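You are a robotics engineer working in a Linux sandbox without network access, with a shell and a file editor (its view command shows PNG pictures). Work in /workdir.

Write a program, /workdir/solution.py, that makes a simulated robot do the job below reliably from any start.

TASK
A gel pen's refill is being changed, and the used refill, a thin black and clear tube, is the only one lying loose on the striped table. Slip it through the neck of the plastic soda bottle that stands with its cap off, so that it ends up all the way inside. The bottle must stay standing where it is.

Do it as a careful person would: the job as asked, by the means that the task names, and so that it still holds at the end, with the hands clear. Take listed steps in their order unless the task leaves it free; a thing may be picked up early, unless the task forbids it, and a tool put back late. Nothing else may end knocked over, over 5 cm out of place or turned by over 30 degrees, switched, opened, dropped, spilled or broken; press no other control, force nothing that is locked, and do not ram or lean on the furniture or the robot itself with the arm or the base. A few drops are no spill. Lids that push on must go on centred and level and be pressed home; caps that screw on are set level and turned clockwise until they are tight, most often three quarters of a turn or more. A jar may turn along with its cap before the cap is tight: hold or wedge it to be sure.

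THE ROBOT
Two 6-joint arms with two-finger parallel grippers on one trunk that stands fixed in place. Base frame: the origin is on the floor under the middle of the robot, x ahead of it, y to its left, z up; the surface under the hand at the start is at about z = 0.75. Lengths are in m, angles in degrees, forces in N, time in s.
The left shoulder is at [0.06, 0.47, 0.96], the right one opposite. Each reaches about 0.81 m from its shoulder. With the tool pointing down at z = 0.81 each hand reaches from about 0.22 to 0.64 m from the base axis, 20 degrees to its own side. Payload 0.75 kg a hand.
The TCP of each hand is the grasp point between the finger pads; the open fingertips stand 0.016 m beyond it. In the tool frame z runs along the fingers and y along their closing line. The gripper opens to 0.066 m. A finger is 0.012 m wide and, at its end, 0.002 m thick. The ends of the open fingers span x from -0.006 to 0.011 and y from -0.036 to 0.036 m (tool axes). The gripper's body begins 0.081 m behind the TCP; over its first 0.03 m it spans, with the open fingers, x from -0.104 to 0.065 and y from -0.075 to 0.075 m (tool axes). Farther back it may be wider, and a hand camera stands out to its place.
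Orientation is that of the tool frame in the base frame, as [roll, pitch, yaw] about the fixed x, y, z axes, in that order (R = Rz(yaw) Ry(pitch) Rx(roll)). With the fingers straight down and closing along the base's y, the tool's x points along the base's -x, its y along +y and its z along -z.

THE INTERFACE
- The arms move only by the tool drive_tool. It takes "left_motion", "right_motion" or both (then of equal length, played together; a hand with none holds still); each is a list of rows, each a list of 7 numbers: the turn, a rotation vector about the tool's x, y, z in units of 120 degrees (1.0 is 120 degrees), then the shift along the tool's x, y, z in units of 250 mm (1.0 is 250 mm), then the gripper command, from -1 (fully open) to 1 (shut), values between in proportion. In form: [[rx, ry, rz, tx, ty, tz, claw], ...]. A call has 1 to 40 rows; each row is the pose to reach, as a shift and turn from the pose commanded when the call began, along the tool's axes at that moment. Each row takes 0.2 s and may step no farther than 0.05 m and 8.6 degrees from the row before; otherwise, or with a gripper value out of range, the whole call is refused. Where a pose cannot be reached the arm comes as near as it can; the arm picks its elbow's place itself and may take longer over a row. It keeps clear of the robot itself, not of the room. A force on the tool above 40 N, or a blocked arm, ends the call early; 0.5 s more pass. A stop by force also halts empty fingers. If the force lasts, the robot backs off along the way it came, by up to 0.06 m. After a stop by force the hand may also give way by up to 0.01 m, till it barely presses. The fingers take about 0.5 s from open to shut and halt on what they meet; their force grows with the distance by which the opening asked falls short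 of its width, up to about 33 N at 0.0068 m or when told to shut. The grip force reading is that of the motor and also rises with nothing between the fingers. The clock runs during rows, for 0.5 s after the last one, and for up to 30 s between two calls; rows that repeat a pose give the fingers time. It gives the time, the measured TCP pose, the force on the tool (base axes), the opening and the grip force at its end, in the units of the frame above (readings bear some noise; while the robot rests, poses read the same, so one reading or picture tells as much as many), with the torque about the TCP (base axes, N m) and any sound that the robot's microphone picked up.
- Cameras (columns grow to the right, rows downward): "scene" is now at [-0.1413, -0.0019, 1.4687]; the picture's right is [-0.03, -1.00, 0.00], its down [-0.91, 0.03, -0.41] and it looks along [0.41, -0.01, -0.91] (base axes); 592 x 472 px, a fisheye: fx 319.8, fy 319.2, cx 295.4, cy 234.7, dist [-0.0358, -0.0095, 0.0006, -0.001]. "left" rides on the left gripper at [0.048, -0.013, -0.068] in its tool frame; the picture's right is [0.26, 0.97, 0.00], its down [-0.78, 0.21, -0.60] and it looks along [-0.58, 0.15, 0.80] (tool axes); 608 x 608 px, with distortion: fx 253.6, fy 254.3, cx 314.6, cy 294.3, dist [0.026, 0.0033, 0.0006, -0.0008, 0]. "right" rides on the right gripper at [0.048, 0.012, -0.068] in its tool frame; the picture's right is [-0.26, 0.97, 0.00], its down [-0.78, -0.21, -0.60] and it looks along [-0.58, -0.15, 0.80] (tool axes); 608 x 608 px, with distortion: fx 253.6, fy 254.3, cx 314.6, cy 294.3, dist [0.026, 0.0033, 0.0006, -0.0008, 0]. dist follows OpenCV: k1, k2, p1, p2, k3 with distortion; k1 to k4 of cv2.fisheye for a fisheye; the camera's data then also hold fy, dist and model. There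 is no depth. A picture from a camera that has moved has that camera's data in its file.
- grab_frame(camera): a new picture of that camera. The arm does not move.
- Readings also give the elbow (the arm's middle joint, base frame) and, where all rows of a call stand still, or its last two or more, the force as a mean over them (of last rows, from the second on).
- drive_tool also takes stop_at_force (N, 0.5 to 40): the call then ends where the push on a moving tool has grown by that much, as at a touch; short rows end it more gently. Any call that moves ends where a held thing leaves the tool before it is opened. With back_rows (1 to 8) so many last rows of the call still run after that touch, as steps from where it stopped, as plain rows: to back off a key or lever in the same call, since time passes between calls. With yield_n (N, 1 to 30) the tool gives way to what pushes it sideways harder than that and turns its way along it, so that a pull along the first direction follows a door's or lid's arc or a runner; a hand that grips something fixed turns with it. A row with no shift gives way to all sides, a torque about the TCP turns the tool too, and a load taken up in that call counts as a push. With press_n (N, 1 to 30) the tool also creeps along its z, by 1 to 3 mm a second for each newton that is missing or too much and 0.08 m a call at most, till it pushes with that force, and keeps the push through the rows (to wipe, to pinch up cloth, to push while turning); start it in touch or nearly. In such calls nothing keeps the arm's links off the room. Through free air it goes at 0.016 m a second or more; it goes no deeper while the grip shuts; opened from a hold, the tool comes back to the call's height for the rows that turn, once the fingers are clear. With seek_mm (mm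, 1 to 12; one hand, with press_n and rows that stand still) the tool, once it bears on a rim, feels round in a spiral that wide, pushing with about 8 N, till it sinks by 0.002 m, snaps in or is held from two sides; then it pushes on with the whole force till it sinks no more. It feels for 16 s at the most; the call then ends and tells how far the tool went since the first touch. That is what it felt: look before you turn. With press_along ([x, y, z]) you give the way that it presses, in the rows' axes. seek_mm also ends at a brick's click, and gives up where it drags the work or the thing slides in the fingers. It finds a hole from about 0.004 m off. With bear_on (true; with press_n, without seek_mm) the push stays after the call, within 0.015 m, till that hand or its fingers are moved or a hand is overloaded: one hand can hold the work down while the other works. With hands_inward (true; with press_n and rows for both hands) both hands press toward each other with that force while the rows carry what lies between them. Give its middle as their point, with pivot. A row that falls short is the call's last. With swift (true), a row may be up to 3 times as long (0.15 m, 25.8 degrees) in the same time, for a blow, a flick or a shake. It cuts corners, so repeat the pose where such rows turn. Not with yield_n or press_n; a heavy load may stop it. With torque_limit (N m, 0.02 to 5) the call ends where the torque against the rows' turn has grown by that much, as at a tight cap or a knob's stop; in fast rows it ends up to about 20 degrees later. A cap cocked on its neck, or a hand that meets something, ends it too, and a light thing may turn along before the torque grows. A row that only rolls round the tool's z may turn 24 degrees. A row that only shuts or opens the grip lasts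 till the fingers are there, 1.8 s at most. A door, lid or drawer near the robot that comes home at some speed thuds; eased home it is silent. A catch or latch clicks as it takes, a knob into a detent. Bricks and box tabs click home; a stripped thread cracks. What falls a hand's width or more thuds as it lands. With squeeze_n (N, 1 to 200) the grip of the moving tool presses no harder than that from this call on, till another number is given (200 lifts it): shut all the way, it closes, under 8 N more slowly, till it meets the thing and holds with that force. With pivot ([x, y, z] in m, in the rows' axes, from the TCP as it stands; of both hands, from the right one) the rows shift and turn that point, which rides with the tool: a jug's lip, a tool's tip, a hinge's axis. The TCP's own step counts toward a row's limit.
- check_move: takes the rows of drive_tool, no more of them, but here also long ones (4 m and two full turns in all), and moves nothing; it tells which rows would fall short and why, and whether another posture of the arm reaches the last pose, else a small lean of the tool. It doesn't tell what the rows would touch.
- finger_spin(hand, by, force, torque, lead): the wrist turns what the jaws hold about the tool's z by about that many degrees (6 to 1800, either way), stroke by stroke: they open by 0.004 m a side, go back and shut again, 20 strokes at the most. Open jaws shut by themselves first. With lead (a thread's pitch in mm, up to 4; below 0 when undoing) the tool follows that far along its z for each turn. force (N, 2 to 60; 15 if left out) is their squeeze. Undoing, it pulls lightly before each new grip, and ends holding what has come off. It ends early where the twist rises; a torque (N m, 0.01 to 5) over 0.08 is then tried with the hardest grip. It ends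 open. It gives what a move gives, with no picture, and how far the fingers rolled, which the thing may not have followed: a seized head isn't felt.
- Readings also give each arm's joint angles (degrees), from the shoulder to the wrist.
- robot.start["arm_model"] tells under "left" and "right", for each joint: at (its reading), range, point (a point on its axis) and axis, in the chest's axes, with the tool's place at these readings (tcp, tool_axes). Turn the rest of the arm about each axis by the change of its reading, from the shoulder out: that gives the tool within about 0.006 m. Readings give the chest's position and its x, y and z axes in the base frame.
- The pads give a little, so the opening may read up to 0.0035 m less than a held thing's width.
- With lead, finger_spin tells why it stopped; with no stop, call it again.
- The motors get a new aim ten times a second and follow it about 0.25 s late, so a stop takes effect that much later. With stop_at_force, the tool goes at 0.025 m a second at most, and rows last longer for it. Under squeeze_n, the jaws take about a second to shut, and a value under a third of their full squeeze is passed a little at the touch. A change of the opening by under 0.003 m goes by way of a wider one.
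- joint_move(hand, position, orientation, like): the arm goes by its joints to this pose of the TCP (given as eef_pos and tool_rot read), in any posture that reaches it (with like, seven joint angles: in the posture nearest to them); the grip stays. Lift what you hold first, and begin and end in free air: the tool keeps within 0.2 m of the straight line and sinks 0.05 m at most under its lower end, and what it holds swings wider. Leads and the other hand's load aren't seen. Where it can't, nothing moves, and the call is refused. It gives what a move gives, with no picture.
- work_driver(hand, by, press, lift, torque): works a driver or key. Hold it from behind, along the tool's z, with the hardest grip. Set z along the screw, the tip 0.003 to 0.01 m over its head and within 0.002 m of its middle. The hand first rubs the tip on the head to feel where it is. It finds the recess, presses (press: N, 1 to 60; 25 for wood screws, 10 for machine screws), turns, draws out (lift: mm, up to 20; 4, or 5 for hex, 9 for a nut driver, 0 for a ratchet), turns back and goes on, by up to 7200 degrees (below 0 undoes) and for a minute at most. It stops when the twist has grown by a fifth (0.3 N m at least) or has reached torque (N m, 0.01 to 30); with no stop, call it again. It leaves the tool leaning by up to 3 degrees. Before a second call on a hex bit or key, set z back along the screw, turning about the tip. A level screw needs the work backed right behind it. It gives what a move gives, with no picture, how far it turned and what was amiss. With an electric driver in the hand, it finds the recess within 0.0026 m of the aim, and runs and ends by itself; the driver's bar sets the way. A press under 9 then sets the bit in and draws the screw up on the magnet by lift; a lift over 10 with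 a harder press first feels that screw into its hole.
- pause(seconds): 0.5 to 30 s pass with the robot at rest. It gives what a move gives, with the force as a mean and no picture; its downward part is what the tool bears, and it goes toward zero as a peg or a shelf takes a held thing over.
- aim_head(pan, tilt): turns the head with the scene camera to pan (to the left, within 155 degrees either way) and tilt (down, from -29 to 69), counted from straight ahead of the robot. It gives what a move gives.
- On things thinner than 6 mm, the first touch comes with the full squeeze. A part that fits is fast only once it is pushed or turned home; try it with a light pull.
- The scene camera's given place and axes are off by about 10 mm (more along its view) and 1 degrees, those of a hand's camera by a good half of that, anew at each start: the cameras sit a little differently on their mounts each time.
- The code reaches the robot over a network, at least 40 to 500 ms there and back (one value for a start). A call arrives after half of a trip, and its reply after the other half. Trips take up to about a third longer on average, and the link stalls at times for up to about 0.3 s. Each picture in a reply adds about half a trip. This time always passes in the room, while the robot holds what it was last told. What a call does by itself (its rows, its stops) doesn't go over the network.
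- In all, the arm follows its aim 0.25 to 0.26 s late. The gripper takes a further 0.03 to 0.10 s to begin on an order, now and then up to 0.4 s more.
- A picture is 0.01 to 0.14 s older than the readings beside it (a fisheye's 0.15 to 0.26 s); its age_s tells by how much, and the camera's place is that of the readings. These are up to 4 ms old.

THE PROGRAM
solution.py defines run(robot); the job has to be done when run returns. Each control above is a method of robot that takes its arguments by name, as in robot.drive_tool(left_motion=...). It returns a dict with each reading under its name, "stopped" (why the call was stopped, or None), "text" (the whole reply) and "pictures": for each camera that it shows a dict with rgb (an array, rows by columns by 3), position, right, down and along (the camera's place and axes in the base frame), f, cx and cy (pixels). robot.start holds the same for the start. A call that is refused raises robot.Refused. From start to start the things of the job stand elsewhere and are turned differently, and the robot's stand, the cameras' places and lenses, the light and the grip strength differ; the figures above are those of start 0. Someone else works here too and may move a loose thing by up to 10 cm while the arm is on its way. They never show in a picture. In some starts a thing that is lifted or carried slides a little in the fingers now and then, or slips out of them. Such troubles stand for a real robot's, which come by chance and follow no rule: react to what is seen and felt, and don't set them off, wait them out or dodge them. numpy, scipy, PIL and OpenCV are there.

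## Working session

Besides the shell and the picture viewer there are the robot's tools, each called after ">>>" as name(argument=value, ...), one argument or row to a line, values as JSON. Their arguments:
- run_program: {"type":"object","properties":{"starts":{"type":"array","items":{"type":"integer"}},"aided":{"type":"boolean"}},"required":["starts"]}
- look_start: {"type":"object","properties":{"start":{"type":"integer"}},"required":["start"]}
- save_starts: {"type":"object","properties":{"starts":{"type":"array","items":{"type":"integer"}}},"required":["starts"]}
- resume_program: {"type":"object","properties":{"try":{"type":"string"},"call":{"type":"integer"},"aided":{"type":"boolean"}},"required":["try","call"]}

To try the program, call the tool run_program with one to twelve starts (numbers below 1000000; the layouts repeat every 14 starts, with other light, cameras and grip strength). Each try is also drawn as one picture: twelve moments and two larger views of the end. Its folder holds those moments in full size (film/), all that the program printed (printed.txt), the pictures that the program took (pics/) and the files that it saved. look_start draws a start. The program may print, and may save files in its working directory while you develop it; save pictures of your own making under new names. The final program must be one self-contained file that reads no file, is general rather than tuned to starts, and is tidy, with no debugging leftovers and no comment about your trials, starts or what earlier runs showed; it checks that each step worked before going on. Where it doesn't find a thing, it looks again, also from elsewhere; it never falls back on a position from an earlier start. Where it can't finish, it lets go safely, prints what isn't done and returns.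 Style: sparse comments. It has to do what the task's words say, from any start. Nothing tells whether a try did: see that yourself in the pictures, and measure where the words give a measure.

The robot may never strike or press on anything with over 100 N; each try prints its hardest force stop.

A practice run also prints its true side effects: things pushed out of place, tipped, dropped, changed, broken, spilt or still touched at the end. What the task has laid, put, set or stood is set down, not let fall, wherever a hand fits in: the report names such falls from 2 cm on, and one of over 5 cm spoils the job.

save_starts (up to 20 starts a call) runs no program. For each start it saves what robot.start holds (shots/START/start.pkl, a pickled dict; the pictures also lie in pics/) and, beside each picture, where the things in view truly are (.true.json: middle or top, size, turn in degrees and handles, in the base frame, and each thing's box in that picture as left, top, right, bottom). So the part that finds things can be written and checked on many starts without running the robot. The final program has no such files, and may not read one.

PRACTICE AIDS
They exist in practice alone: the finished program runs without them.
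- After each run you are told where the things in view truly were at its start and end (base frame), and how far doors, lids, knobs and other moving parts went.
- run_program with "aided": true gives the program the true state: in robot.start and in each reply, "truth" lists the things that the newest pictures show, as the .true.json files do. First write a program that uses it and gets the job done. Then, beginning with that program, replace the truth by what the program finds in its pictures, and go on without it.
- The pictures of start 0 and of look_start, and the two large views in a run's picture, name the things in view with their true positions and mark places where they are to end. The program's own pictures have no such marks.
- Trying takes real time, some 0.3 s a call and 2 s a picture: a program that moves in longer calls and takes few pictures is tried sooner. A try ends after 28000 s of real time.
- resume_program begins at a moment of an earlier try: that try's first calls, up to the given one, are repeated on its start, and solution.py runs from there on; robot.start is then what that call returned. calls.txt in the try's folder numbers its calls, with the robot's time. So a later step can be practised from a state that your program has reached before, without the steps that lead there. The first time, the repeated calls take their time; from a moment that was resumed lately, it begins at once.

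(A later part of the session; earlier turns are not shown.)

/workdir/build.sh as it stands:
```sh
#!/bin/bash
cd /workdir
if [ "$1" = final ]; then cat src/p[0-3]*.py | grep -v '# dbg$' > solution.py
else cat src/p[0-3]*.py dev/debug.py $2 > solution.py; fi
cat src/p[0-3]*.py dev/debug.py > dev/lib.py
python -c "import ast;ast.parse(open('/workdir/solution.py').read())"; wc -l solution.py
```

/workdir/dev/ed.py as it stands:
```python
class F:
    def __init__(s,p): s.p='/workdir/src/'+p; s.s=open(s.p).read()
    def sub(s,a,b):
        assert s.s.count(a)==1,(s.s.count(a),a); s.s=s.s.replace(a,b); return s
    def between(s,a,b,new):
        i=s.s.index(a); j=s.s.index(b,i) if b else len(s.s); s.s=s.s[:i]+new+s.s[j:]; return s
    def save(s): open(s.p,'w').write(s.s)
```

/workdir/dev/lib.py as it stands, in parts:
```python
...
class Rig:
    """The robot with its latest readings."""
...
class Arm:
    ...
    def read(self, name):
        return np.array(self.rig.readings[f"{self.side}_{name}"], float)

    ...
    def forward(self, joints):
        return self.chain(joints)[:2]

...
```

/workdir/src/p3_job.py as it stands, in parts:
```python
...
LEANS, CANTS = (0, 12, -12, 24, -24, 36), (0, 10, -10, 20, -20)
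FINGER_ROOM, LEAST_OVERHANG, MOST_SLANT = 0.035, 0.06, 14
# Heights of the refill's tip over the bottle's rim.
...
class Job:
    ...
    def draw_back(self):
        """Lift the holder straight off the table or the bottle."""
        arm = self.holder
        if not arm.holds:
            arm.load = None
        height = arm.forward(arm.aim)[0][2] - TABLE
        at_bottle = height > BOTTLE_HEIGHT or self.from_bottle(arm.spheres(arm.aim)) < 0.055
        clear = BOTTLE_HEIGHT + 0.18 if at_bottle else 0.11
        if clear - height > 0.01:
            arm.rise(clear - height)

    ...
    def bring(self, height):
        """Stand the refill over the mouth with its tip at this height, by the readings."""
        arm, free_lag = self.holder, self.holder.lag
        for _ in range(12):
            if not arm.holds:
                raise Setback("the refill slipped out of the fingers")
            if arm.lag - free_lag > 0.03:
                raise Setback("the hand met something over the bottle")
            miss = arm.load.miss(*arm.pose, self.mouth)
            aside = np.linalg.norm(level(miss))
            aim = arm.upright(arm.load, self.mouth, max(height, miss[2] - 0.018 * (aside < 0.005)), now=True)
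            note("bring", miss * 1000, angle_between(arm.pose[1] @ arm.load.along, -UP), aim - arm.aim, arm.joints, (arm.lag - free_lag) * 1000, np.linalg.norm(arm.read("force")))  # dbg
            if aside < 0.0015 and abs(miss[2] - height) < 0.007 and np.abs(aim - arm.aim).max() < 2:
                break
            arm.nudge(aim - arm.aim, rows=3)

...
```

>>> run_program(
  starts=[420000,420001,420002,420003,420004,420005,420006,420007,420008,420009,420010,420011],
)

```text
start 420000: the program ran to its end; ended at 112 s after 59 calls; force stops 0; side effects: none; picture: runs/021_start420000/film.png
truly, at the start (base frame, m): old refill middle [0.331, 0.086, 0.752], turned 0.0 degrees; soda bottle middle [0.445, -0.156, 0.865], turned 18.0 degrees
truly, at the end (base frame, m): old refill middle [0.447, -0.172, 0.818], turned -98.0 degrees; soda bottle middle [0.445, -0.156, 0.865], turned 18.0 degrees; wooden bead middle [0.4, 0.385, 0.771], turned 160.0 degrees; wooden bead middle [0.395, 0.371, 0.771], turned 35.0 degrees; case lid middle [0.434, 0.381, 0.779], turned to -0.0 degrees (shut 0.0, open 170.0); wooden bead middle [0.386, 0.358, 0.771], turned -90.0 degrees; wooden bead middle [0.414, 0.378, 0.771], turned -175.0 degrees; wooden bead middle [0.409, 0.364, 0.771], turned 60.0 degrees; wooden bead middle [0.4, 0.351, 0.771], turned -65.0 degrees; wooden bead middle [0.428, 0.371, 0.771], turned -150.0 degrees; wooden bead middle [0.423, 0.357, 0.771], turned 85.0 degrees; bead case middle [0.434, 0.381, 0.771], turned -117.0 degrees; wooden bead middle [0.415, 0.344, 0.771], turned -40.0 degrees; scribble pad middle [0.445, -0.45, 0.754], turned -98.0 degrees; wooden bead middle [0.442, 0.363, 0.771], turned -125.0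 degrees; wooden bead middle [0.438, 0.35, 0.771], turned 109.0 degrees
truly, parts that move: case lid turns from 0 (shut) to 170 (open) degrees: -0 at the start, -0 to -0 on the way, -0 at the end
The refill is in the bottle.

start 420001: the program ran to its end; ended at 103 s after 59 calls; force stops 0; side effects: none; picture: runs/021_start420001/film.png
truly, at the start (base frame, m): old refill middle [0.331, 0.086, 0.752], turned 0.0 degrees; soda bottle middle [0.364, -0.158, 0.865], turned -85.0 degrees
truly, at the end (base frame, m): old refill middle [0.378, -0.156, 0.817], turned -101.0 degrees; soda bottle middle [0.364, -0.158, 0.865], turned -85.0 degrees; wooden bead middle [0.4, 0.385, 0.771], turned 160.0 degrees; wooden bead middle [0.395, 0.371, 0.771], turned 35.0 degrees; case lid middle [0.434, 0.381, 0.779], turned to -0.0 degrees (shut 0.0, open 170.0); wooden bead middle [0.386, 0.358, 0.771], turned -90.0 degrees; wooden bead middle [0.414, 0.378, 0.771], turned -175.0 degrees; wooden bead middle [0.409, 0.364, 0.771], turned 60.0 degrees; wooden bead middle [0.4, 0.351, 0.771], turned -65.0 degrees; wooden bead middle [0.428, 0.371, 0.771], turned -150.0 degrees; wooden bead middle [0.423, 0.357, 0.771], turned 85.0 degrees; bead case middle [0.434, 0.381, 0.771], turned -117.0 degrees; wooden bead middle [0.415, 0.344, 0.771], turned -40.0 degrees; wooden bead middle [0.442, 0.364, 0.771], turned -125.0 degrees; scribble pad middle [0.445, -0.45, 0.754], turned -98.0 degrees; wooden bead middle [0.438, 0.35, 0.771], turned 109.0 degrees
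truly, parts that move: case lid turns from 0 (shut) to 170 (open) degrees: -0 at the start, -0 to -0 on the way, -0 at the end
The refill is in the bottle.

start 420002: the program ran to its end; ended at 108 s after 58 calls; force stops 0; side effects: none; picture: runs/021_start420002/film.png
truly, at the start (base frame, m): old refill middle [0.381, 0.136, 0.752], turned 0.0 degrees; soda bottle middle [0.311, -0.163, 0.865], turned 172.0 degrees
truly, at the end (base frame, m): old refill middle [0.316, -0.176, 0.817], turned -123.0 degrees; soda bottle middle [0.311, -0.163, 0.865], turned 172.0 degrees; wooden bead middle [0.436, 0.408, 0.771], turned -90.0 degrees; wooden bead middle [0.445, 0.421, 0.771], turned 35.0 degrees; wooden bead middle [0.45, 0.435, 0.771], turned 160.0 degrees; wooden bead middle [0.45, 0.401, 0.771], turned -65.0 degrees; wooden bead middle [0.459, 0.414, 0.771], turned 60.0 degrees; wooden bead middle [0.464, 0.428, 0.771], turned -175.0 degrees; case lid middle [0.484, 0.431, 0.779], turned to -0.0 degrees (shut 0.0, open 170.0); wooden bead middle [0.465, 0.394, 0.771], turned -40.0 degrees; wooden bead middle [0.473, 0.407, 0.771], turned 85.0 degrees; wooden bead middle [0.478, 0.421, 0.771], turned -150.0 degrees; bead case middle [0.484, 0.431, 0.771], turned -117.0 degrees; wooden bead middle [0.479, 0.387, 0.771], turned -14.0 degrees; wooden bead middle [0.492, 0.413, 0.771], turned -125.0 degrees; wooden bead middle [0.488, 0.4, 0.771], turned 109.0 degrees
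truly, parts that move: case lid turns from 0 (shut) to 170 (open) degrees: -0 at the start, -0 to -0 on the way, -0 at the end; upper notebook cover turns from 0 (shut) to 178 (open) degrees: -0 at the start, -0 to -0 on the way, -0 at the end; lower notebook cover turns from 0 (shut) to 178 (open) degrees: -0 at the start, -0 to -0 on the way, -0 at the end
The refill is in the bottle.

start 420003: the program ran to its end; ended at 110 s after 60 calls; force stops 0; side effects: none; picture: runs/021_start420003/film.png
truly, at the start (base frame, m): old refill middle [0.431, 0.086, 0.752], turned 0.0 degrees; soda bottle middle [0.461, -0.094, 0.865], turned 118.0 degrees
truly, at the end (base frame, m): old refill middle [0.458, -0.09, 0.815], turned -124.0 degrees; soda bottle middle [0.461, -0.094, 0.865], turned 118.0 degrees; wooden bead middle [0.5, 0.385, 0.771], turned 160.0 degrees; wooden bead middle [0.486, 0.358, 0.771], turned -90.0 degrees; wooden bead middle [0.495, 0.371, 0.771], turned 35.0 degrees
The refill is in the bottle.

start 420004: the program ran to its end; ended at 123 s after 60 calls; force stops 0; side effects: none; picture: runs/021_start420004/film.png
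truly, at the start (base frame, m): old refill middle [0.381, 0.186, 0.752], turned 0.0 degrees; soda bottle middle [0.506, -0.057, 0.865], turned 102.0 degrees
truly, at the end (base frame, m): old refill middle [0.517, -0.068, 0.817], turned -122.0 degrees; soda bottle middle [0.506, -0.057, 0.865], turned 102.0 degrees; wooden bead middle [0.436, 0.458, 0.771], turned -90.0 degrees; wooden bead middle [0.445, 0.471, 0.771], turned 35.0 degrees; wooden bead middle [0.45, 0.485, 0.771], turned 160.0 degrees; wooden bead middle [0.45, 0.451, 0.771], turned -65.0 degrees; wooden bead middle [0.459, 0.464, 0.771], turned 60.0 degrees; wooden bead middle [0.464, 0.478, 0.771], turned -175.0 degrees; case lid middle [0.484, 0.481, 0.779], turned to -0.0 degrees (shut 0.0, open 170.0); wooden bead middle [0.465, 0.444, 0.771], turned -40.0 degrees; wooden bead middle [0.473, 0.457, 0.771], turned 85.0 degrees; wooden bead middle [0.478, 0.471, 0.771], turned -150.0 degrees; wooden bead middle [0.479, 0.437, 0.771], turned -14.0 degrees; wooden bead middle [0.488, 0.45, 0.771], turned 109.0 degrees; bead case middle [0.484, 0.481, 0.771], turned -117.0 degrees; wooden bead middle [0.492, 0.463, 0.771], turned -125.0 degrees
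truly, parts that move: case lid turns from 0 (shut) to 170 (open) degrees: -0 at the start, -0 to -0 on the way, -0 at the end
The refill is in the bottle.

start 420005: the program ran to its end; ended at 147 s after 84 calls; force stops 0; side effects: none; picture: runs/021_start420005/film.png
truly, at the start (base frame, m): old refill middle [0.431, 0.036, 0.752], turned 0.0 degrees; soda bottle middle [0.463, -0.203, 0.865], turned 4.0 degrees
truly, at the end (base frame, m): old refill middle [0.463, -0.198, 0.815], turned -96.0 degrees; soda bottle middle [0.463, -0.203, 0.865], turned 4.0 degrees
Setback: the hand met something over the bottle.
The refill is in the bottle.

start 420006: the program ran to its end; ended at 173 s after 83 calls; force stops 0; side effects: none; picture: runs/021_start420006/film.png
truly, at the start (base frame, m): old refill middle [0.381, 0.086, 0.752], turned 0.0 degrees; soda bottle middle [0.394, -0.22, 0.865], turned -150.0 degrees; wooden bead middle [0.45, 0.385, 0.771], turned 160.0 degrees; wooden bead middle [0.445, 0.371, 0.771], turned 35.0 degrees; wooden bead middle [0.436, 0.358, 0.771], turned -90.0 degrees; wooden bead middle [0.464, 0.378, 0.771], turned -175.0 degrees; case lid middle [0.484, 0.381, 0.779], turned to -0.0 degrees (shut 0.0, open 170.0); wooden bead middle [0.459, 0.364, 0.771], turned 60.0 degrees; wooden bead middle [0.45, 0.351, 0.771], turned -65.0 degrees; wooden bead middle [0.478, 0.371, 0.771], turned -150.0 degrees; wooden bead middle [0.473, 0.357, 0.771], turned 85.0 degrees; wooden bead middle [0.465, 0.344, 0.771], turned -40.0 degrees; bead case middle [0.484, 0.381, 0.771], turned -117.0 degrees
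truly, at the end (base frame, m): old refill middle [0.391, -0.216, 0.815], turned -133.0 degrees; soda bottle middle [0.394, -0.22, 0.865], turned -150.0 degrees; wooden bead middle [0.45, 0.385, 0.771], turned 160.0 degrees; wooden bead middle [0.445, 0.371, 0.771], turned 35.0 degrees; wooden bead middle [0.436, 0.358, 0.771], turned -90.0 degrees; wooden bead middle [0.464, 0.378, 0.771], turned -175.0 degrees; case lid middle [0.484, 0.381, 0.779], turned to -0.0 degrees (shut 0.0, open 170.0); wooden bead middle [0.459, 0.364, 0.771], turned 60.0 degrees; wooden bead middle [0.45, 0.351, 0.771], turned -65.0 degrees; wooden bead middle [0.478, 0.371, 0.771], turned -150.0 degrees; wooden bead middle [0.473, 0.357, 0.771], turned 85.0 degrees; wooden bead middle [0.465, 0.344, 0.771], turned -40.0 degrees; bead case middle [0.484, 0.381, 0.771], turned -117.0 degrees; wooden bead middle [0.492, 0.364, 0.771], turned -125.0 degrees; wooden bead middle [0.479, 0.337, 0.771], turned -14.0 degrees; wooden bead middle [0.488, 0.35, 0.771], turned 109.0 degrees
truly, parts that move: case lid turns from 0 (shut) to 170 (open) degrees: -0 at the start, -0 to -0 on the way, -0 at the end
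Setback: the hand met something over the bottle.
Setback: the hand met something over the bottle.
The refill is in the bottle.

start 420007: the program ran to its end; ended at 117 s after 58 calls; force stops 0; side effects: none; picture: runs/021_start420007/film.png
truly, at the start (base frame, m): old refill middle [0.381, 0.036, 0.752], turned 0.0 degrees; soda bottle middle [0.425, -0.136, 0.865], turned 80.0 degrees
truly, at the end (base frame, m): old refill middle [0.423, -0.133, 0.815], turned -105.0 degrees; soda bottle middle [0.425, -0.136, 0.865], turned 80.0 degrees; wooden bead middle [0.45, 0.335, 0.771], turned 160.0 degrees; wooden bead middle [0.445, 0.321, 0.771], turned 35.0 degrees; wooden bead middle [0.436, 0.308, 0.771], turned -90.0 degrees; case lid middle [0.484, 0.331, 0.779], turned to -0.0 degrees (shut 0.0, open 170.0); wooden bead middle [0.464, 0.328, 0.771], turned -175.0 degrees
truly, parts that move: case lid turns from 0 (shut) to 170 (open) degrees: -0 at the start, -0 to -0 on the way, -0 at the end
The refill is in the bottle.

start 420008: the program ran to its end; ended at 110 s after 62 calls; force stops 0; side effects: none; picture: runs/021_start420008/film.png
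truly, at the start (base frame, m): old refill middle [0.381, 0.086, 0.752], turned 0.0 degrees; soda bottle middle [0.457, -0.179, 0.865], turned 24.0 degrees; wooden bead middle [0.45, 0.385, 0.771], turned 160.0 degrees; wooden bead middle [0.445, 0.371, 0.771], turned 35.0 degrees; wooden bead middle [0.436, 0.358, 0.771], turned -90.0 degrees; wooden bead middle [0.464, 0.378, 0.771], turned -175.0 degrees; case lid middle [0.484, 0.381, 0.779], turned to -0.0 degrees (shut 0.0, open 170.0); wooden bead middle [0.459, 0.364, 0.771], turned 60.0 degrees; wooden bead middle [0.45, 0.351, 0.771], turned -65.0 degrees; wooden bead middle [0.478, 0.371, 0.771], turned -150.0 degrees; wooden bead middle [0.473, 0.357, 0.771], turned 85.0 degrees; wooden bead middle [0.465, 0.344, 0.771], turned -40.0 degrees; bead case middle [0.484, 0.381, 0.771], turned -117.0 degrees; wooden bead middle [0.492, 0.364, 0.771], turned -125.0 degrees; wooden bead middle [0.479, 0.337, 0.771], turned -14.0 degrees; wooden bead middle [0.488, 0.35, 0.771], turned 109.0 degrees
truly, at the end (base frame, m): old refill middle [0.445, -0.184, 0.817], turned -130.0 degrees; soda bottle middle [0.457, -0.179, 0.865], turned 24.0 degrees; wooden bead middle [0.45, 0.385, 0.771], turned 160.0 degrees; wooden bead middle [0.445, 0.371, 0.771], turned 35.0 degrees; wooden bead middle [0.436, 0.358, 0.771], turned -90.0 degrees; wooden bead middle [0.464, 0.378, 0.771], turned -175.0 degrees; case lid middle [0.484, 0.381, 0.779], turned to -0.0 degrees (shut 0.0, open 170.0); wooden bead middle [0.459, 0.364, 0.771], turned 60.0 degrees; wooden bead middle [0.45, 0.351, 0.771], turned -65.0 degrees; wooden bead middle [0.478, 0.371, 0.771], turned -150.0 degrees; wooden bead middle [0.473, 0.357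, 0.771], turned 85.0 degrees; wooden bead middle [0.465, 0.344, 0.771], turned -40.0 degrees; bead case middle [0.484, 0.381, 0.771], turned -117.0 degrees; wooden bead middle [0.492, 0.364, 0.771], turned -125.0 degrees; wooden bead middle [0.488, 0.35, 0.771], turned 109.0 degrees; wooden bead middle [0.479, 0.337, 0.771], turned -14.0 degrees
truly, parts that move: case lid turns from 0 (shut) to 170 (open) degrees: -0 at the start, -0 to -0 on the way, -0 at the end
The refill is in the bottle.

start 420009: the program ran to its end; ended at 108 s after 58 calls; force stops 0; side effects: none; picture: runs/021_start420009/film.png
truly, at the start (base frame, m): old refill middle [0.431, 0.136, 0.752], turned 0.0 degrees; soda bottle middle [0.481, -0.024, 0.865], turned 66.0 degrees
truly, at the end (base frame, m): old refill middle [0.494, -0.029, 0.817], turned -122.0 degrees; soda bottle middle [0.481, -0.024, 0.865], turned 66.0 degrees; wooden bead middle [0.486, 0.408, 0.771], turned -90.0 degrees; wooden bead middle [0.495, 0.421, 0.771], turned 35.0 degrees; wooden bead middle [0.5, 0.435, 0.771], turned 160.0 degrees; wooden bead middle [0.5, 0.401, 0.771], turned -65.0 degrees; wooden bead middle [0.509, 0.414, 0.771], turned 60.0 degrees; wooden bead middle [0.514, 0.428, 0.771], turned -175.0 degrees; case lid middle [0.534, 0.431, 0.779], turned to -0.0 degrees (shut 0.0, open 170.0); wooden bead middle [0.515, 0.394, 0.771], turned -40.0 degrees
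truly, parts that move: case lid turns from 0 (shut) to 170 (open) degrees: -0 at the start, -0 to -0 on the way, -0 at the end
The refill is in the bottle.

start 420010: the program ran to its end; ended at 116 s after 57 calls; force stops 0; side effects: none; picture: runs/021_start420010/film.png
truly, at the start (base frame, m): old refill middle [0.381, 0.186, 0.752], turned 0.0 degrees; soda bottle middle [0.456, -0.092, 0.865], turned -56.0 degrees
truly, at the end (base frame, m): old refill middle [0.451, -0.091, 0.815], turned -109.0 degrees; soda bottle middle [0.456, -0.092, 0.865], turned -56.0 degrees; wooden bead middle [0.436, 0.458, 0.771], turned -90.0 degrees; wooden bead middle [0.445, 0.471, 0.771], turned 35.0 degrees; wooden bead middle [0.45, 0.485, 0.771], turned 160.0 degrees; wooden bead middle [0.45, 0.451, 0.771], turned -65.0 degrees; wooden bead middle [0.459, 0.464, 0.771], turned 60.0 degrees; wooden bead middle [0.464, 0.478, 0.771], turned -175.0 degrees; case lid middle [0.484, 0.481, 0.779], turned to -0.0 degrees (shut 0.0, open 170.0); wooden bead middle [0.465, 0.444, 0.771], turned -40.0 degrees; wooden bead middle [0.473, 0.457, 0.771], turned 85.0 degrees; wooden bead middle [0.478, 0.471, 0.771], turned -150.0 degrees; wooden bead middle [0.479, 0.437, 0.771], turned -14.0 degrees; wooden bead middle [0.488, 0.45, 0.771], turned 109.0 degrees; bead case middle [0.484, 0.481, 0.771], turned -117.0 degrees; wooden bead middle [0.492, 0.464, 0.771], turned -125.0 degrees
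truly, parts that move: case lid turns from 0 (shut) to 170 (open) degrees: -0 at the start, -0 to -0 on the way, -0 at the end
The refill is in the bottle.

start 420011: the program ran to its end; ended at 112 s after 58 calls; force stops 0; side effects: none; picture: runs/021_start420011/film.png
truly, at the start (base frame, m): old refill middle [0.431, 0.086, 0.752], turned 0.0 degrees; soda bottle middle [0.372, -0.074, 0.865], turned -37.0 degrees
truly, at the end (base frame, m): old refill middle [0.371, -0.069, 0.815], turned -133.0 degrees; soda bottle middle [0.372, -0.074, 0.865], turned -37.0 degrees; wooden bead middle [0.5, 0.385, 0.771], turned 160.0 degrees; wooden bead middle [0.486, 0.358, 0.771], turned -90.0 degrees; wooden bead middle [0.495, 0.371, 0.771], turned 35.0 degrees
The refill is in the bottle.
```

```bash
cd /workdir && ls runs/021_start420006 runs/021_start420006/pics | head -80; cut -c1-220 runs/021_start420006/calls.txt | sed -n 1,90p; cat dev/debug.py
```

```text
runs/021_start420006:
calls.txt
film
film.png
pics
printed.txt
solution.py

runs/021_start420006/pics:
000_left.json
000_left.png
000_right.json
000_right.png
000_scene.json
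000_scene.png
003_scene.json
003_scene.png
005_right.json
005_right.png
009_scene.json
009_scene.png
011_left.json
011_left.png
014_left.json
014_left.png
041_right.json
041_right.png
044_right.json
044_right.png
058_right.json
058_right.png
060_right.json
060_right.png
072_right.json
072_right.png
075_right.json
075_right.png
079_right.json
079_right.png
082_right.json
082_right.png
085_right.json
085_right.png
088_right.json
088_right.png
092_right.json
092_right.png
095_right.json
095_right.png
098_right.json
098_right.png
101_right.json
101_right.png
1 3.3 s drive_tool
2 4.7 s aim_head
3 4.9 s grab_frame
4 7.8 s drive_tool
5 8.1 s grab_frame
6 11.4 s drive_tool
7 12.6 s aim_head
8 12.9 s grab_frame
9 17.7 s drive_tool
10 17.9 s grab_frame
11 20.5 s drive_tool
12 20.7 s grab_frame
13 22.4 s drive_tool
14 23.4 s drive_tool
15 24.4 s drive_tool
16 25.4 s drive_tool
17 26.3 s drive_tool
18 27.3 s drive_tool
19 28.4 s drive_tool
20 29.4 s drive_tool
21 30.4 s drive_tool
22 31.3 s drive_tool
23 32.3 s drive_tool
24 33.2 s drive_tool
25 35.0 s drive_tool
26 37.2 s drive_tool
27 44.1 s drive_tool
28 48.6 s drive_tool
29 49.9 s drive_tool
30 51.4 s drive_tool
31 52.9 s drive_tool
32 55.7 s drive_tool
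33 55.9 s grab_frame
34 61.5 s drive_tool
35 61.8 s grab_frame
36 64.0 s drive_tool
37 65.3 s drive_tool
38 66.5 s drive_tool
39 70.2 s drive_tool
40 74.7 s drive_tool
41 79.2 s drive_tool
42 80.6 s drive_tool
43 81.9 s drive_tool
44 83.3 s drive_tool
45 85.8 s drive_tool
46 86.1 s grab_frame
47 90.6 s drive_tool
48 90.9 s grab_frame
49 93.1 s drive_tool
50 94.5 s drive_tool
51 95.6 s drive_tool
52 99.2 s drive_tool
53 103.6 s drive_tool
54 108.0 s drive_tool
55 109.4 s drive_tool
56 112.8 s drive_tool
57 113.0 s grab_frame
58 118.7 s drive_tool
59 119.0 s grab_frame
60 121.1 s drive_tool
61 122.4 s drive_tool
62 123.8 s drive_tool
63 124.1 s grab_frame
64 129.7 s drive_tool
65 130.0 s grab_frame
66 132.1 s drive_tool
67 133.4 s drive_tool
68 133.7 s grab_frame
69 137.9 s drive_tool
70 138.2 s grab_frame
71 140.3 s drive_tool
72 141.8 s drive_tool
73 143.2 s drive_tool
74 143.4 s grab_frame
75 147.9 s drive_tool
76 148.1 s grab_frame
77 151.5 s drive_tool
78 154.3 s drive_tool
79 154.6 s grab_frame
80 160.3 s drive_tool
81 160.6 s grab_frame
82 167.7 s drive_tool
83 173.2 s drive_tool


import pickle as _pickle, time as _time
np.set_printoptions(precision=2, suppress=True, linewidth=220)
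_LOG, _TRUTH, _NOTES = [], {}, []
def _fmt(x):
    if isinstance(x, (float, np.floating)): return f"{x:.2f}"
    if isinstance(x, np.ndarray): return str(x.round(2)) if np.abs(x).max() < 10 else str(x.round(1))
    if isinstance(x, (list, tuple)): return "(" + " ".join(_fmt(v) for v in x) + ")"
    return str(x)
def note(*a):
    _NOTES.append(f"#{len(_LOG)} " + " ".join(_fmt(x) for x in a))
def truth_miss():
    if 'old refill' not in _TRUTH or 'soda bottle' not in _TRUTH: return ''
    r, b = _TRUTH['old refill'], _TRUTH['soda bottle']
    return f"TRUE c-b {((np.array(r['centre'])-b['centre'])*1000)[:2].round()} tilt {r['tilt']} yaw {r['yaw']} tip {r['foot_top_z'][0]*1000-980:.0f} btilt {b['tilt']}"
class _Proxy:
    def __init__(s, r):
        s.r, s.start, s.Refused = r, r.start, r.Refused
        s.keep('start', {}, r.start)
    def keep(s, name, kw, rep):
        t = rep.get('truth'); t = t.get('things', []) if isinstance(t, dict) else t or []
        for o in t:
            if o['name'] in ('old refill', 'soda bottle') and (o['name'] not in _TRUTH or np.abs(np.subtract(o['centre'], _TRUTH[o['name']]['centre'])).max() > 0.0015) and o['centre'][2] < 0.9:
                note('TRUTH', o['name'], o['centre'][0]*1000, o['centre'][1]*1000, o['centre'][2]*1000, o['yaw'], o['tilt'])
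            _TRUTH[o['name']] = o
        _LOG.append((name, kw, rep))
        if name != 'start':
            for line in rep.get('text', '').splitlines():
                if any(w in line.lower() for w in ('sound', 'short', 'stopped', 'heard', 'clear of')): note('TEXT', line[:300])
        return rep
    def __getattr__(s, name):
        return lambda **kw: s.keep(name, kw, getattr(s.r, name)(**kw))
_run, _print = run, print
def print(*a):
    note('PRINT', *a); _print(f'#{len(_LOG)}', *[str(x)[:160] for x in a])
def run(robot):
    t0 = _time.process_time()
    try: _run(_Proxy(robot))
    finally:
        _print('calls', len(_LOG), 'pics', sum(n == 'grab_frame' for n, _, _ in _LOG), 'cpu %.0f' % (_time.process_time() - t0))
        _pickle.dump(_LOG, open('log.pkl', 'wb')); open('notes.txt', 'w').write("\n".join(_NOTES) + "\n")
```

View /workdir/runs/021_start420006/film.png

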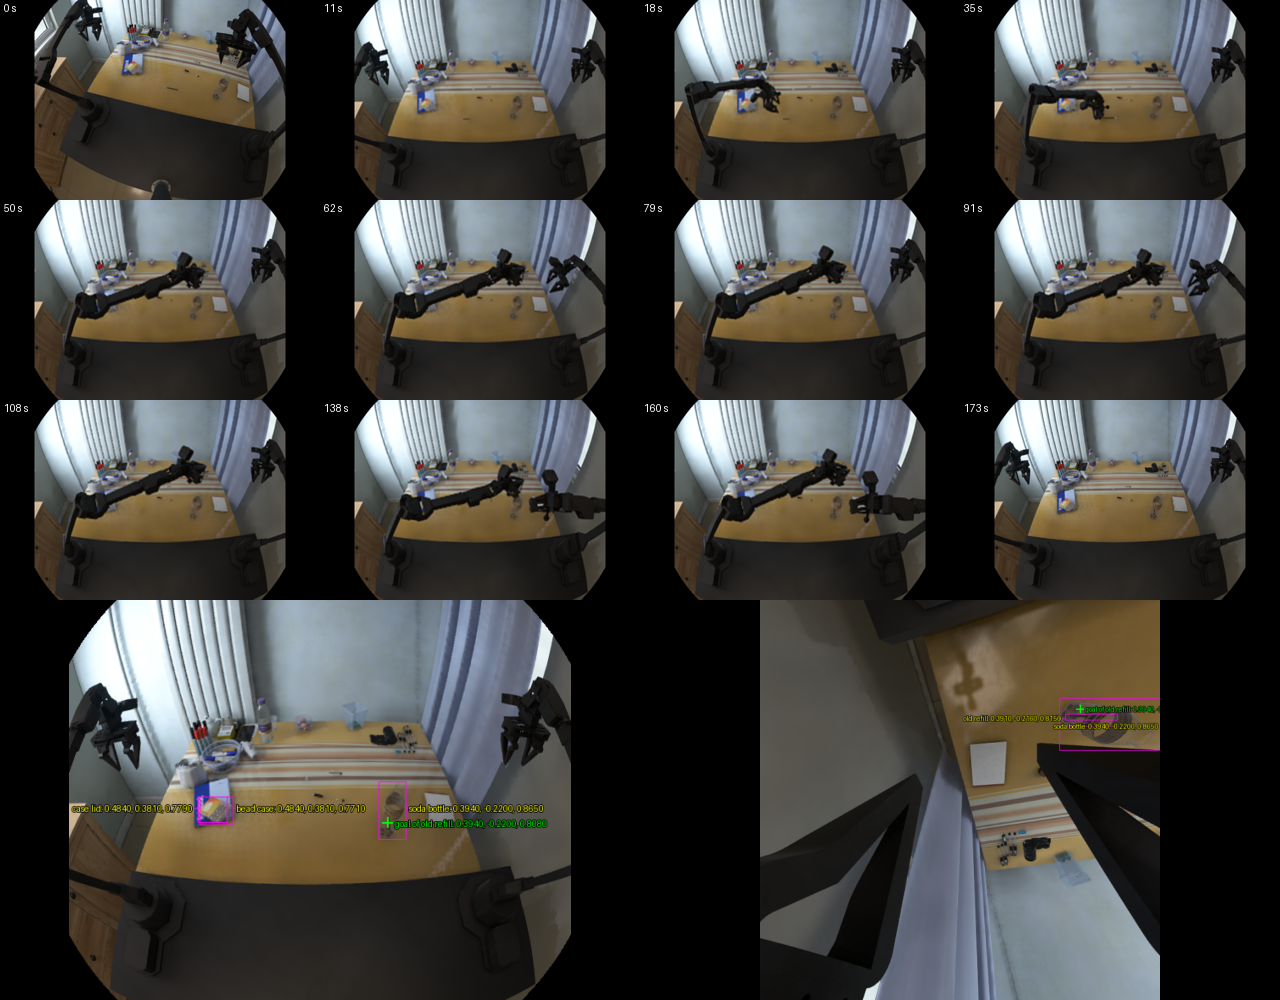

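```bash
cd /workdir && ./build.sh
```

```text
1111 solution.py
```

>>> run_program(
  starts=[420005,420006],
  aided=true,
)

```text
start 420005: the program ran to its end; ended at 108 s after 62 calls; force stops 0; side effects: none; picture: runs/022_start420005/film.png
truly, at the start (base frame, m): old refill middle [0.431, 0.036, 0.752], turned 0.0 degrees; soda bottle middle [0.463, -0.203, 0.865], turned 4.0 degrees
truly, at the end (base frame, m): old refill middle [0.462, -0.199, 0.815], turned -102.0 degrees; soda bottle middle [0.463, -0.203, 0.865], turned 4.0 degrees
#63 The refill is in the bottle.
calls 63 pics 17 cpu 12

start 420006: the program ran to its end; ended at 175 s after 84 calls; force stops 0; side effects: none; picture: runs/022_start420006/film.png
truly, at the start (base frame, m): old refill middle [0.381, 0.086, 0.752], turned 0.0 degrees; soda bottle middle [0.394, -0.22, 0.865], turned -150.0 degrees; wooden bead middle [0.45, 0.385, 0.771], turned 160.0 degrees; wooden bead middle [0.445, 0.371, 0.771], turned 35.0 degrees; wooden bead middle [0.436, 0.358, 0.771], turned -90.0 degrees; wooden bead middle [0.464, 0.378, 0.771], turned -175.0 degrees; case lid middle [0.484, 0.381, 0.779], turned to -0.0 degrees (shut 0.0, open 170.0); wooden bead middle [0.459, 0.364, 0.771], turned 60.0 degrees; wooden bead middle [0.45, 0.351, 0.771], turned -65.0 degrees; wooden bead middle [0.478, 0.371, 0.771], turned -150.0 degrees; wooden bead middle [0.473, 0.357, 0.771], turned 85.0 degrees; wooden bead middle [0.465, 0.344, 0.771], turned -40.0 degrees; bead case middle [0.484, 0.381, 0.771], turned -117.0 degrees
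truly, at the end (base frame, m): old refill middle [0.4, -0.231, 0.817], turned -138.0 degrees; soda bottle middle [0.394, -0.22, 0.865], turned -150.0 degrees; wooden bead middle [0.45, 0.385, 0.771], turned 160.0 degrees; wooden bead middle [0.445, 0.371, 0.771], turned 35.0 degrees; wooden bead middle [0.436, 0.358, 0.771], turned -90.0 degrees; wooden bead middle [0.464, 0.378, 0.771], turned -175.0 degrees; case lid middle [0.484, 0.381, 0.779], turned to -0.0 degrees (shut 0.0, open 170.0); wooden bead middle [0.459, 0.364, 0.771], turned 60.0 degrees; wooden bead middle [0.45, 0.351, 0.771], turned -65.0 degrees; wooden bead middle [0.478, 0.371, 0.771], turned -150.0 degrees; wooden bead middle [0.473, 0.357, 0.771], turned 85.0 degrees; wooden bead middle [0.465, 0.344, 0.771], turned -40.0 degrees; bead case middle [0.484, 0.381, 0.771], turned -117.0 degrees; wooden bead middle [0.492, 0.364, 0.771], turned -125.0 degrees; wooden bead middle [0.488, 0.35, 0.771], turned 109.0 degrees; wooden bead middle [0.479, 0.337, 0.771], turned -14.0 degrees
truly, parts that move: case lid turns from 0 (shut) to 170 (open) degrees: -0 at the start, -0 to -0 on the way, -0 at the end
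#38 Setback: the hand met something over the bottle.
#51 Setback: the hand met something over the bottle.
#85 The refill is in the bottle.
calls 85 pics 19 cpu 14
```

```bash
cd /workdir && grep -E "bring|sight|PRINT" runs/022_start420006/notes.txt | cut -c1-230; echo; grep -E "bring|PRINT" runs/022_start420005/notes.txt | cut -c1-230
```

```text
#29 bring [-1.5  2.9 65.8] 1.70 [-0.16 -0.73  5.46  0.   -6.3   0.65] [64.9 43.2 43.1 -5.   5.3  4.3] 0.00 26.74
#30 bring [ 0.7 -0.9 42.5] 0.50 [-0.03 -0.72  0.2   0.    0.07  0.22] [64.6 43.3 48.  -6.  -0.9  5.7] -15.50 22.76
#31 bring [-0.5  0.5 36.9] 0.90 [ 0.03 -0.54 -0.88  0.    0.55 -0.19] [64.6 43.1 49.2  1.6 -1.5 -1.5] -26.93 30.74
#32 bring [ 1.2  0.7 49.6] 0.10 [ 0.12 -0.04  0.06  0.   -0.08 -0.07] [64.5 42.6 48.3  1.7 -0.8 -1.6] -33.29 12.13
#34 sight 0 0.99 73.00 [86.1  2.3  5.1] [ 1. -0.  0.] [-0.2  8.9 54.9] TRUE c-b [ 1. 10.] tilt 179 yaw -138.0 tip 55 btilt 0
#36 sight 1 0.96 59.00 [86.3  4.1  5.4] [ 1.   -0.01  0.  ] [ 1.3  8.8 58.2] TRUE c-b [ 1. 10.] tilt 179 yaw -138.0 tip 59 btilt 0
#36 bring [ 1.3  8.8 58.2] 0.77 [ 0.48  3.28 -6.41  0.    3.79 -0.4 ] [64.5 42.3 48.1  1.4 -0.8 -1.4] 0.00 9.99
#37 bring [ 2.3  0.5 72.3] 1.25 [ 0.11  0.92  0.9   0.   -0.6   0.25] [64.8 44.4 41.9  1.6  2.6 -2.3] 28.21 30.75
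#38 PRINT Setback: the hand met something over the bottle.
#42 bring [ 1.1  2.5 66.3] 1.50 [ 0.02 -1.05  6.02  0.   -6.37  0.55] [64.5 43.6 42.4 -0.1  5.4 -0.5] 0.00 19.45
#43 bring [-1.7 -0.  30.7] 1.60 [-0.12 -1.13 -0.48  0.    0.01  0.02] [64.7 43.7 48.9 -4.3 -1.   4.2] -27.08 29.97
#44 bring [ 0.7 -1.2 47.8] 0.40 [-0.04 -0.03 -0.62  0.    1.    0.21] [64.6 42.7 48.7  0.  -1.7 -0.2] -35.25 8.00
#46 sight 0 0.99 72.00 [86.6  0.9  5.4] [ 1. -0.  0.] [-0.4  6.6 55.2] TRUE c-b [ 2. 10.] tilt 179 yaw -138.0 tip 56 btilt 0
#48 sight 1 0.96 67.00 [87.2  3.8  5.5] [ 1.   -0.02 -0.  ] [ 1.1  6.8 58. ] TRUE c-b [ 2. 10.] tilt 179 yaw -138.0 tip 59 btilt 0
#48 bring [ 1.1  6.8 58. ] 1.43 [ 0.55  3.07 -6.3   0.    4.27 -0.99] [64.5 42.4 48.1  2.3 -1.5 -2.5] 0.00 9.25
#49 bring [-0.   0.4 69.2] 0.62 [ 0.07  0.5   2.12  0.   -2.05 -0.23] [64.9 44.6 41.6  0.9  3.1 -1.9] 26.69 30.57
#50 bring [ 1.   1.2 48.5] 0.07 [ 0.09  0.27  2.97  0.   -3.28  0.06] [64.9 44.9 44.7 -1.2  0.5 -0.1] 28.63 11.29
#51 PRINT Setback: the hand met something over the bottle.
#55 bring [-0.7  2.7 66. ] 1.50 [-0.14 -0.65  5.17  0.   -5.82  0.75] [64.7 43.1 43.4 -1.1  4.9  0.3] 0.00 19.17
#56 bring [ 0.9  0.7 44.4] 0.80 [ 0.15 -0.58  0.53  0.   -0.7  -0.28] [64.4 43.1 47.8 -0.5 -0.2  0.7] -13.52 21.41
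#58 sight 1 0.98 53.00 [86.8 -1.6  9.9] [ 1. -0. -0.] [-2.1  3.  45.2] TRUE c-b [1. 9.] tilt 179 yaw -137.0 tip 46 btilt 0
#60 sight 0 0.98 72.00 [87.   5.5  5.8] [ 1.   -0.01  0.  ] [ 2.4  9.4 45.3] TRUE c-b [1. 9.] tilt 179 yaw -137.0 tip 46 btilt 0
#60 bring [ 2.4  9.4 45.3] 0.50 [ 0.56  2.07 -3.55  0.    1.16 -0.39] [64.5 43.  48.6 -0.1 -1.1  0.1] 0.00 10.72
#61 bring [ 0.5 -0.  50.7] 0.48 [ 0.07  0.35  2.49  0.   -2.4  -0.18] [65.  44.8 44.6 -0.6  0.2  0.4] 15.07 28.79
#62 bring [-1.4 -1.1 33.4] 0.11 [-0.13  0.17  1.81  0.   -1.87  0.03] [65.2 45.2 47.   3.5 -2.2 -3.9] 20.54 6.85
#63 bring [-1.1  0.1 20. ] 0.15 [-0.1   0.17 -0.76  0.    0.66  0.13] [65.1 45.3 49.5 -0.2 -4.7 -0.4] 18.47 8.71
#64 sight 0 0.98 74.00 [85.9  5.8  5.6] [ 1.   -0.01  0.  ] [-0.9  0.4 21.1] TRUE c-b [-1.  1.] tilt 180 yaw -138.0 tip 21 btilt 0
#66 sight 1 0.98 73.50 [85.8  5.   5.3] [1.   0.01 0.01] [-0.5  0.6 18.3] TRUE c-b [-1.  1.] tilt 180 yaw -138.0 tip 18 btilt 0
#66 bring [-0.5  0.6 18.3] 1.01 [-0.18  0.88  1.67  0.   -2.31  0.98] [65.1 45.4 49.7 -0.4 -4.8 -0.2] 0.00 4.14
#67 bring [-0.27  0.94  5.02] 0.21 [-0.02  0.99  1.67  0.   -2.73  0.2 ] [64.9 45.9 51.  -0.7 -6.4  1. ] 4.75 7.66
#68 bring [  1.8   1.5 -12.8] 0.24 [ 0.2   0.26 -0.02  0.   -0.29 -0.23] [64.8 46.7 52.9  1.6 -9.1 -0.9] 4.96 7.46
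#69 bring [ -0.1   0.  -17.8] 0.32 [ 0.02 -0.18 -0.06  0.    0.01 -0.23] [64.9 47.2 53.   0.1 -9.4  0.6] 2.33 8.85
#70 sight 1 0.98 74.00 [86.   5.   5.3] [ 1.   -0.01 -0.  ] [ -0.    0.  -18.1] TRUE c-b [1. 0.] tilt 178 yaw -138.0 tip -19 btilt 0
#72 sight 0 0.98 74.00 [86.4  5.1  5.3] [ 1.   -0.01 -0.  ] [ -0.5  -0.3 -19.8] TRUE c-b [1. 0.] tilt 178 yaw -138.0 tip -20 btilt 0
#72 bring [ -0.5  -0.3 -19.8] 1.70 [ 0.13  0.81  2.57  0.   -4.18 -1.5 ] [64.9 47.3 52.9  0.2 -9.5  0.5] 0.00 9.27
#73 bring [  0.5   1.2 -34.7] 0.36 [ 0.04  1.44  0.64  0.   -1.84  0.28] [ 65.   47.7  55.9  -0.6 -13.9  -0.5] 3.02 6.88
#74 bring [  0.6  -0.5 -52.6] 0.09 [ 0.03  0.72  1.09  0.   -1.9   0.03] [ 65.1  49.3  56.    0.5 -15.3  -1.2] 3.16 4.51
#75 bring [  0.2   0.1 -64.9] 0.08 [ 0.02 -0.01 -0.02  0.    0.05 -0.08] [ 65.1  50.1  57.1   0.5 -17.2  -1.1] 3.04 6.82
#76 sight 0 0.94 70.50 [86.2  4.9  5.4] [ 1.   -0.01 -0.  ] [ -0.   -0.2 -64.8] TRUE c-b [1. 0.] tilt 180 yaw -137.0 tip -65 btilt 0
#78 sight 1 0.94 76.00 [87.   5.2  5.5] [ 1.   -0.01 -0.  ] [  0.1  -0.3 -67.8] TRUE c-b [1. 0.] tilt 180 yaw -137.0 tip -67 btilt 0
#85 PRINT The refill is in the bottle.

#26 bring [ 2.3  2.1 67.3] 3.00 [ 0.05  1.13  0.51  0.   -0.75  0.74] [59.7 52.  29.4 -2.5  5.8  1.7] 0.00 13.89
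#27 bring [-1.  -0.3 47.7] 1.70 [-0.05  0.12 -0.62  0.    0.45 -0.11] [59.7 53.4 29.7  0.7  5.3 -0.6] 3.88 4.41
#31 bring [-11.7 -15.2  42.5] 4.57 [-2.14 -1.83  2.78  0.    0.45  4.35] [59.7 53.5 30.1  0.6  5.1 -0.5] 0.00 3.58
#32 bring [ 1.8  1.7 24. ] 1.67 [ 0.13 -1.99  5.42  0.   -5.09  0.21] [57.5 52.7 33.3 -1.1  5.8  5.3] -31.12 15.14
#33 bring [-3.3 -1.1 22.9] 0.48 [-0.17  0.67 -1.38  0.    1.05 -0.34] [57.8 50.5 39.3 -0.9  0.   5.7] -31.62 38.15
#34 bring [ 1.1  0.9 28.3] 0.64 [ 0.1   0.71 -0.62  0.    0.55 -0.01] [57.5 50.4 38.6 -0.6  0.5  5.1] -15.68 16.05
#37 bring [ 3.8  1.7 29.2] 0.41 [ 0.27  0.09  0.93  0.   -0.64  0.16] [57.5 50.4 38.4 -1.1  0.6  5.4] 0.00 10.18
#38 bring [ 1.8  1.7 23.8] 0.22 [ 0.21  0.1   0.21  0.   -0.42 -0.19] [57.6 50.4 39.2 -1.5  0.2  6.2] 6.40 17.21
#39 bring [-0.3  0.8 22.4] 0.33 [-0.04  0.21 -0.2   0.   -0.13  0.31] [57.8 50.3 39.5 -1.5  0.   5.7] 7.04 17.78
#42 bring [-0.4  0.2 21.5] 0.32 [-0.07  0.22  3.01  0.   -3.21  0.31] [57.9 50.3 39.4 -1.9  0.   6.2] 0.00 10.64
#43 bring [2.02 0.94 2.57] 0.26 [ 0.17  0.47  2.27  0.   -2.49 -0.07] [57.7 50.5 42.9  1.  -3.9  3.8] -1.08 15.25
#44 bring [-1.92 -1.03 -8.04] 0.69 [-0.14  0.57 -0.27  0.    0.39 -0.1 ] [58.  50.5 45.3  1.3 -6.7  3.4] 5.54 9.96
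#45 bring [-2.52 -1.14 -8.08] 0.15 [-0.21  0.35  0.61  0.   -0.87  0.12] [58.  50.7 44.4 -0.1 -5.4  4.7] 7.76 30.40
#46 bring [  0.4  -0.9 -15. ] 0.27 [-0.03 -0.22  0.26  0.    0.21  0.13] [57.9 51.3 44.7  1.6 -6.5  3. ] 12.40 5.32
#49 bring [ -3.7  -1.8 -17.1] 0.36 [-0.33  0.96  1.49  0.   -2.2   0.27] [57.8 51.4 44.8  1.4 -6.6  3.1] 0.00 5.61
#50 bring [ -0.    0.8 -32.6] 0.12 [ 0.03  1.18  1.29  0.   -2.58 -0.04] [57.5 52.1 46.4  0.9 -8.4  4. ] 2.56 6.91
#51 bring [  2.1   1.2 -52. ] 0.35 [ 0.18  1.02  1.42  0.   -2.79 -0.04] [ 57.3  53.4  47.3  -0.2 -10.5   5.1] 1.28 4.03
#52 bring [  1.5   0.5 -66.4] 0.61 [ 0.12 -0.03 -0.09  0.    0.71 -0.19] [ 57.4  54.4  48.9   0.3 -14.    4.7] 2.54 4.90
#53 bring [ -0.7  -0.4 -70.4] 0.31 [-0.06 -0.14  0.04  0.   -0.2   0.06] [ 57.4  54.6  48.7  -1.5 -13.1   6.2] -3.88 27.67
#63 PRINT The refill is in the bottle.
```

```bash
cd /workdir/dev && cat > lagstat.py <<'EOF'
import glob,pickle,sys,re
import lib
from lib import *
class R: pass
for d in sorted(glob.glob('../runs/01[12]_*')+glob.glob('../runs/022_*')+glob.glob('../runs/019_*')+glob.glob('../runs/020_*')):
    try: log=pickle.load(open(d+'/log.pkl','rb'))
    except Exception as e: continue
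    r=R(); r.start=log[0][2]; rig=Rig(r)
    idx={int(m.group(1)) for m in re.finditer(r'^#(\d+) bring',open(d+'/notes.txt').read(),re.M)}
    aim={a.side:a.forward(a.aim) for a in rig.arms}; out=[]; last=None
    for i,(n,kw,rep) in enumerate(log):
        for s in aim:
            if n=='drive_tool' and s+'_motion' in kw:
                row=np.array(kw[s+'_motion'][-1]); p,ax=aim[s]
                aim[s]=(p+ax@row[3:6]*0.25, ax@Rotation.from_rotvec(row[:3]*120,degrees=True).as_matrix())
                if row[6]==1: last=s
            if n=='joint_move' and kw['hand']==s:
                aim[s]=(np.array(kw['position']),Rotation.from_euler('xyz',kw['orientation'],degrees=True).as_matrix())
        if i+1 in idx and last and last+'_eef_pos' in rep: out.append((rep[last+'_eef_pos'][2]-aim[last][0][2])*1000)
    sys.stdout.write(f"{d[8:]} n={len(out)} min {min(out):.0f} max {max(out):.0f}\n")
EOF
python lagstat.py
```

```text
011_start100 n=12 min -9 max 9
011_start101 n=13 min -14 max 9
011_start102 n=12 min -8 max 7
011_start103 n=16 min -35 max 11
011_start104 n=12 min -41 max -4
011_start105 n=11 min -31 max -1
011_start106 n=13 min -23 max -1
011_start107 n=10 min 2 max 10
011_start108 n=11 min -14 max 8
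011_start109 n=14 min -14 max 10
011_start110 n=11 min 3 max 9
011_start111 n=14 min -5 max -1
012_start268847 n=14 min -47 max -1
012_start376955 n=12 min -42 max -2
012_start556785 n=13 min -42 max -2
012_start654153 n=11 min 2 max 9
012_start684703 n=12 min -45 max -2
012_start724981 n=13 min -47 max -1
012_start776835 n=10 min 3 max 8
012_start778831 n=11 min 0 max 9
012_start834823 n=11 min -19 max 8
012_start883391 n=13 min -42 max -1
012_start968125 n=11 min -17 max 10
012_start989237 n=12 min -16 max 10
019_start42 n=39 min -27 max 9Traceback (most recent call last):
  File "/workdir/dev/lagstat.py", line 20, in <module>
    sys.stdout.write(f"{d[8:]} n={len(out)} min {min(out):.0f} max {max(out):.0f}\n")
                                                 ~~~^^^^^
ValueError: min() iterable argument is empty
```

```bash
cd /workdir/dev && sed -i 's/    sys.stdout.write/    out and sys.stdout.write/' lagstat.py && python lagstat.py | grep -v "^01[12]"; python - <<'EOF'
from ed import F
F('p3_job.py').sub("""        arm, free_lag = self.holder, self.holder.lag
""","""        arm = self.holder
""").sub("if arm.lag - free_lag > 0.03:","if arm.lag > MOST_LAG:").sub("FINGER_ROOM, LEAST_OVERHANG, MOST_SLANT = 0.035, 0.06, 14","FINGER_ROOM, LEAST_OVERHANG, MOST_SLANT, MOST_LAG = 0.035, 0.06, 14, 0.028").sub("(arm.lag - free_lag) * 1000","arm.lag * 1000").save()
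EOF
cd /workdir && ./build.sh final
```

```text
019_start42 n=39 min -27 max 9
019_start45 n=12 min 3 max 9
019_start47 n=22 min -10 max 8
019_start53 n=13 min -7 max 8
019_start54 n=13 min -3 max 6
020_start44 n=12 min -3 max 8
020_start59 n=11 min -10 max 8
020_start61 n=6 min -21 max 9
020_start65 n=3 min 3 max 9
020_start67 n=11 min -16 max 8
022_start420005 n=15 min -40 max -3
022_start420006 n=21 min -44 max -3
1052 solution.py
```

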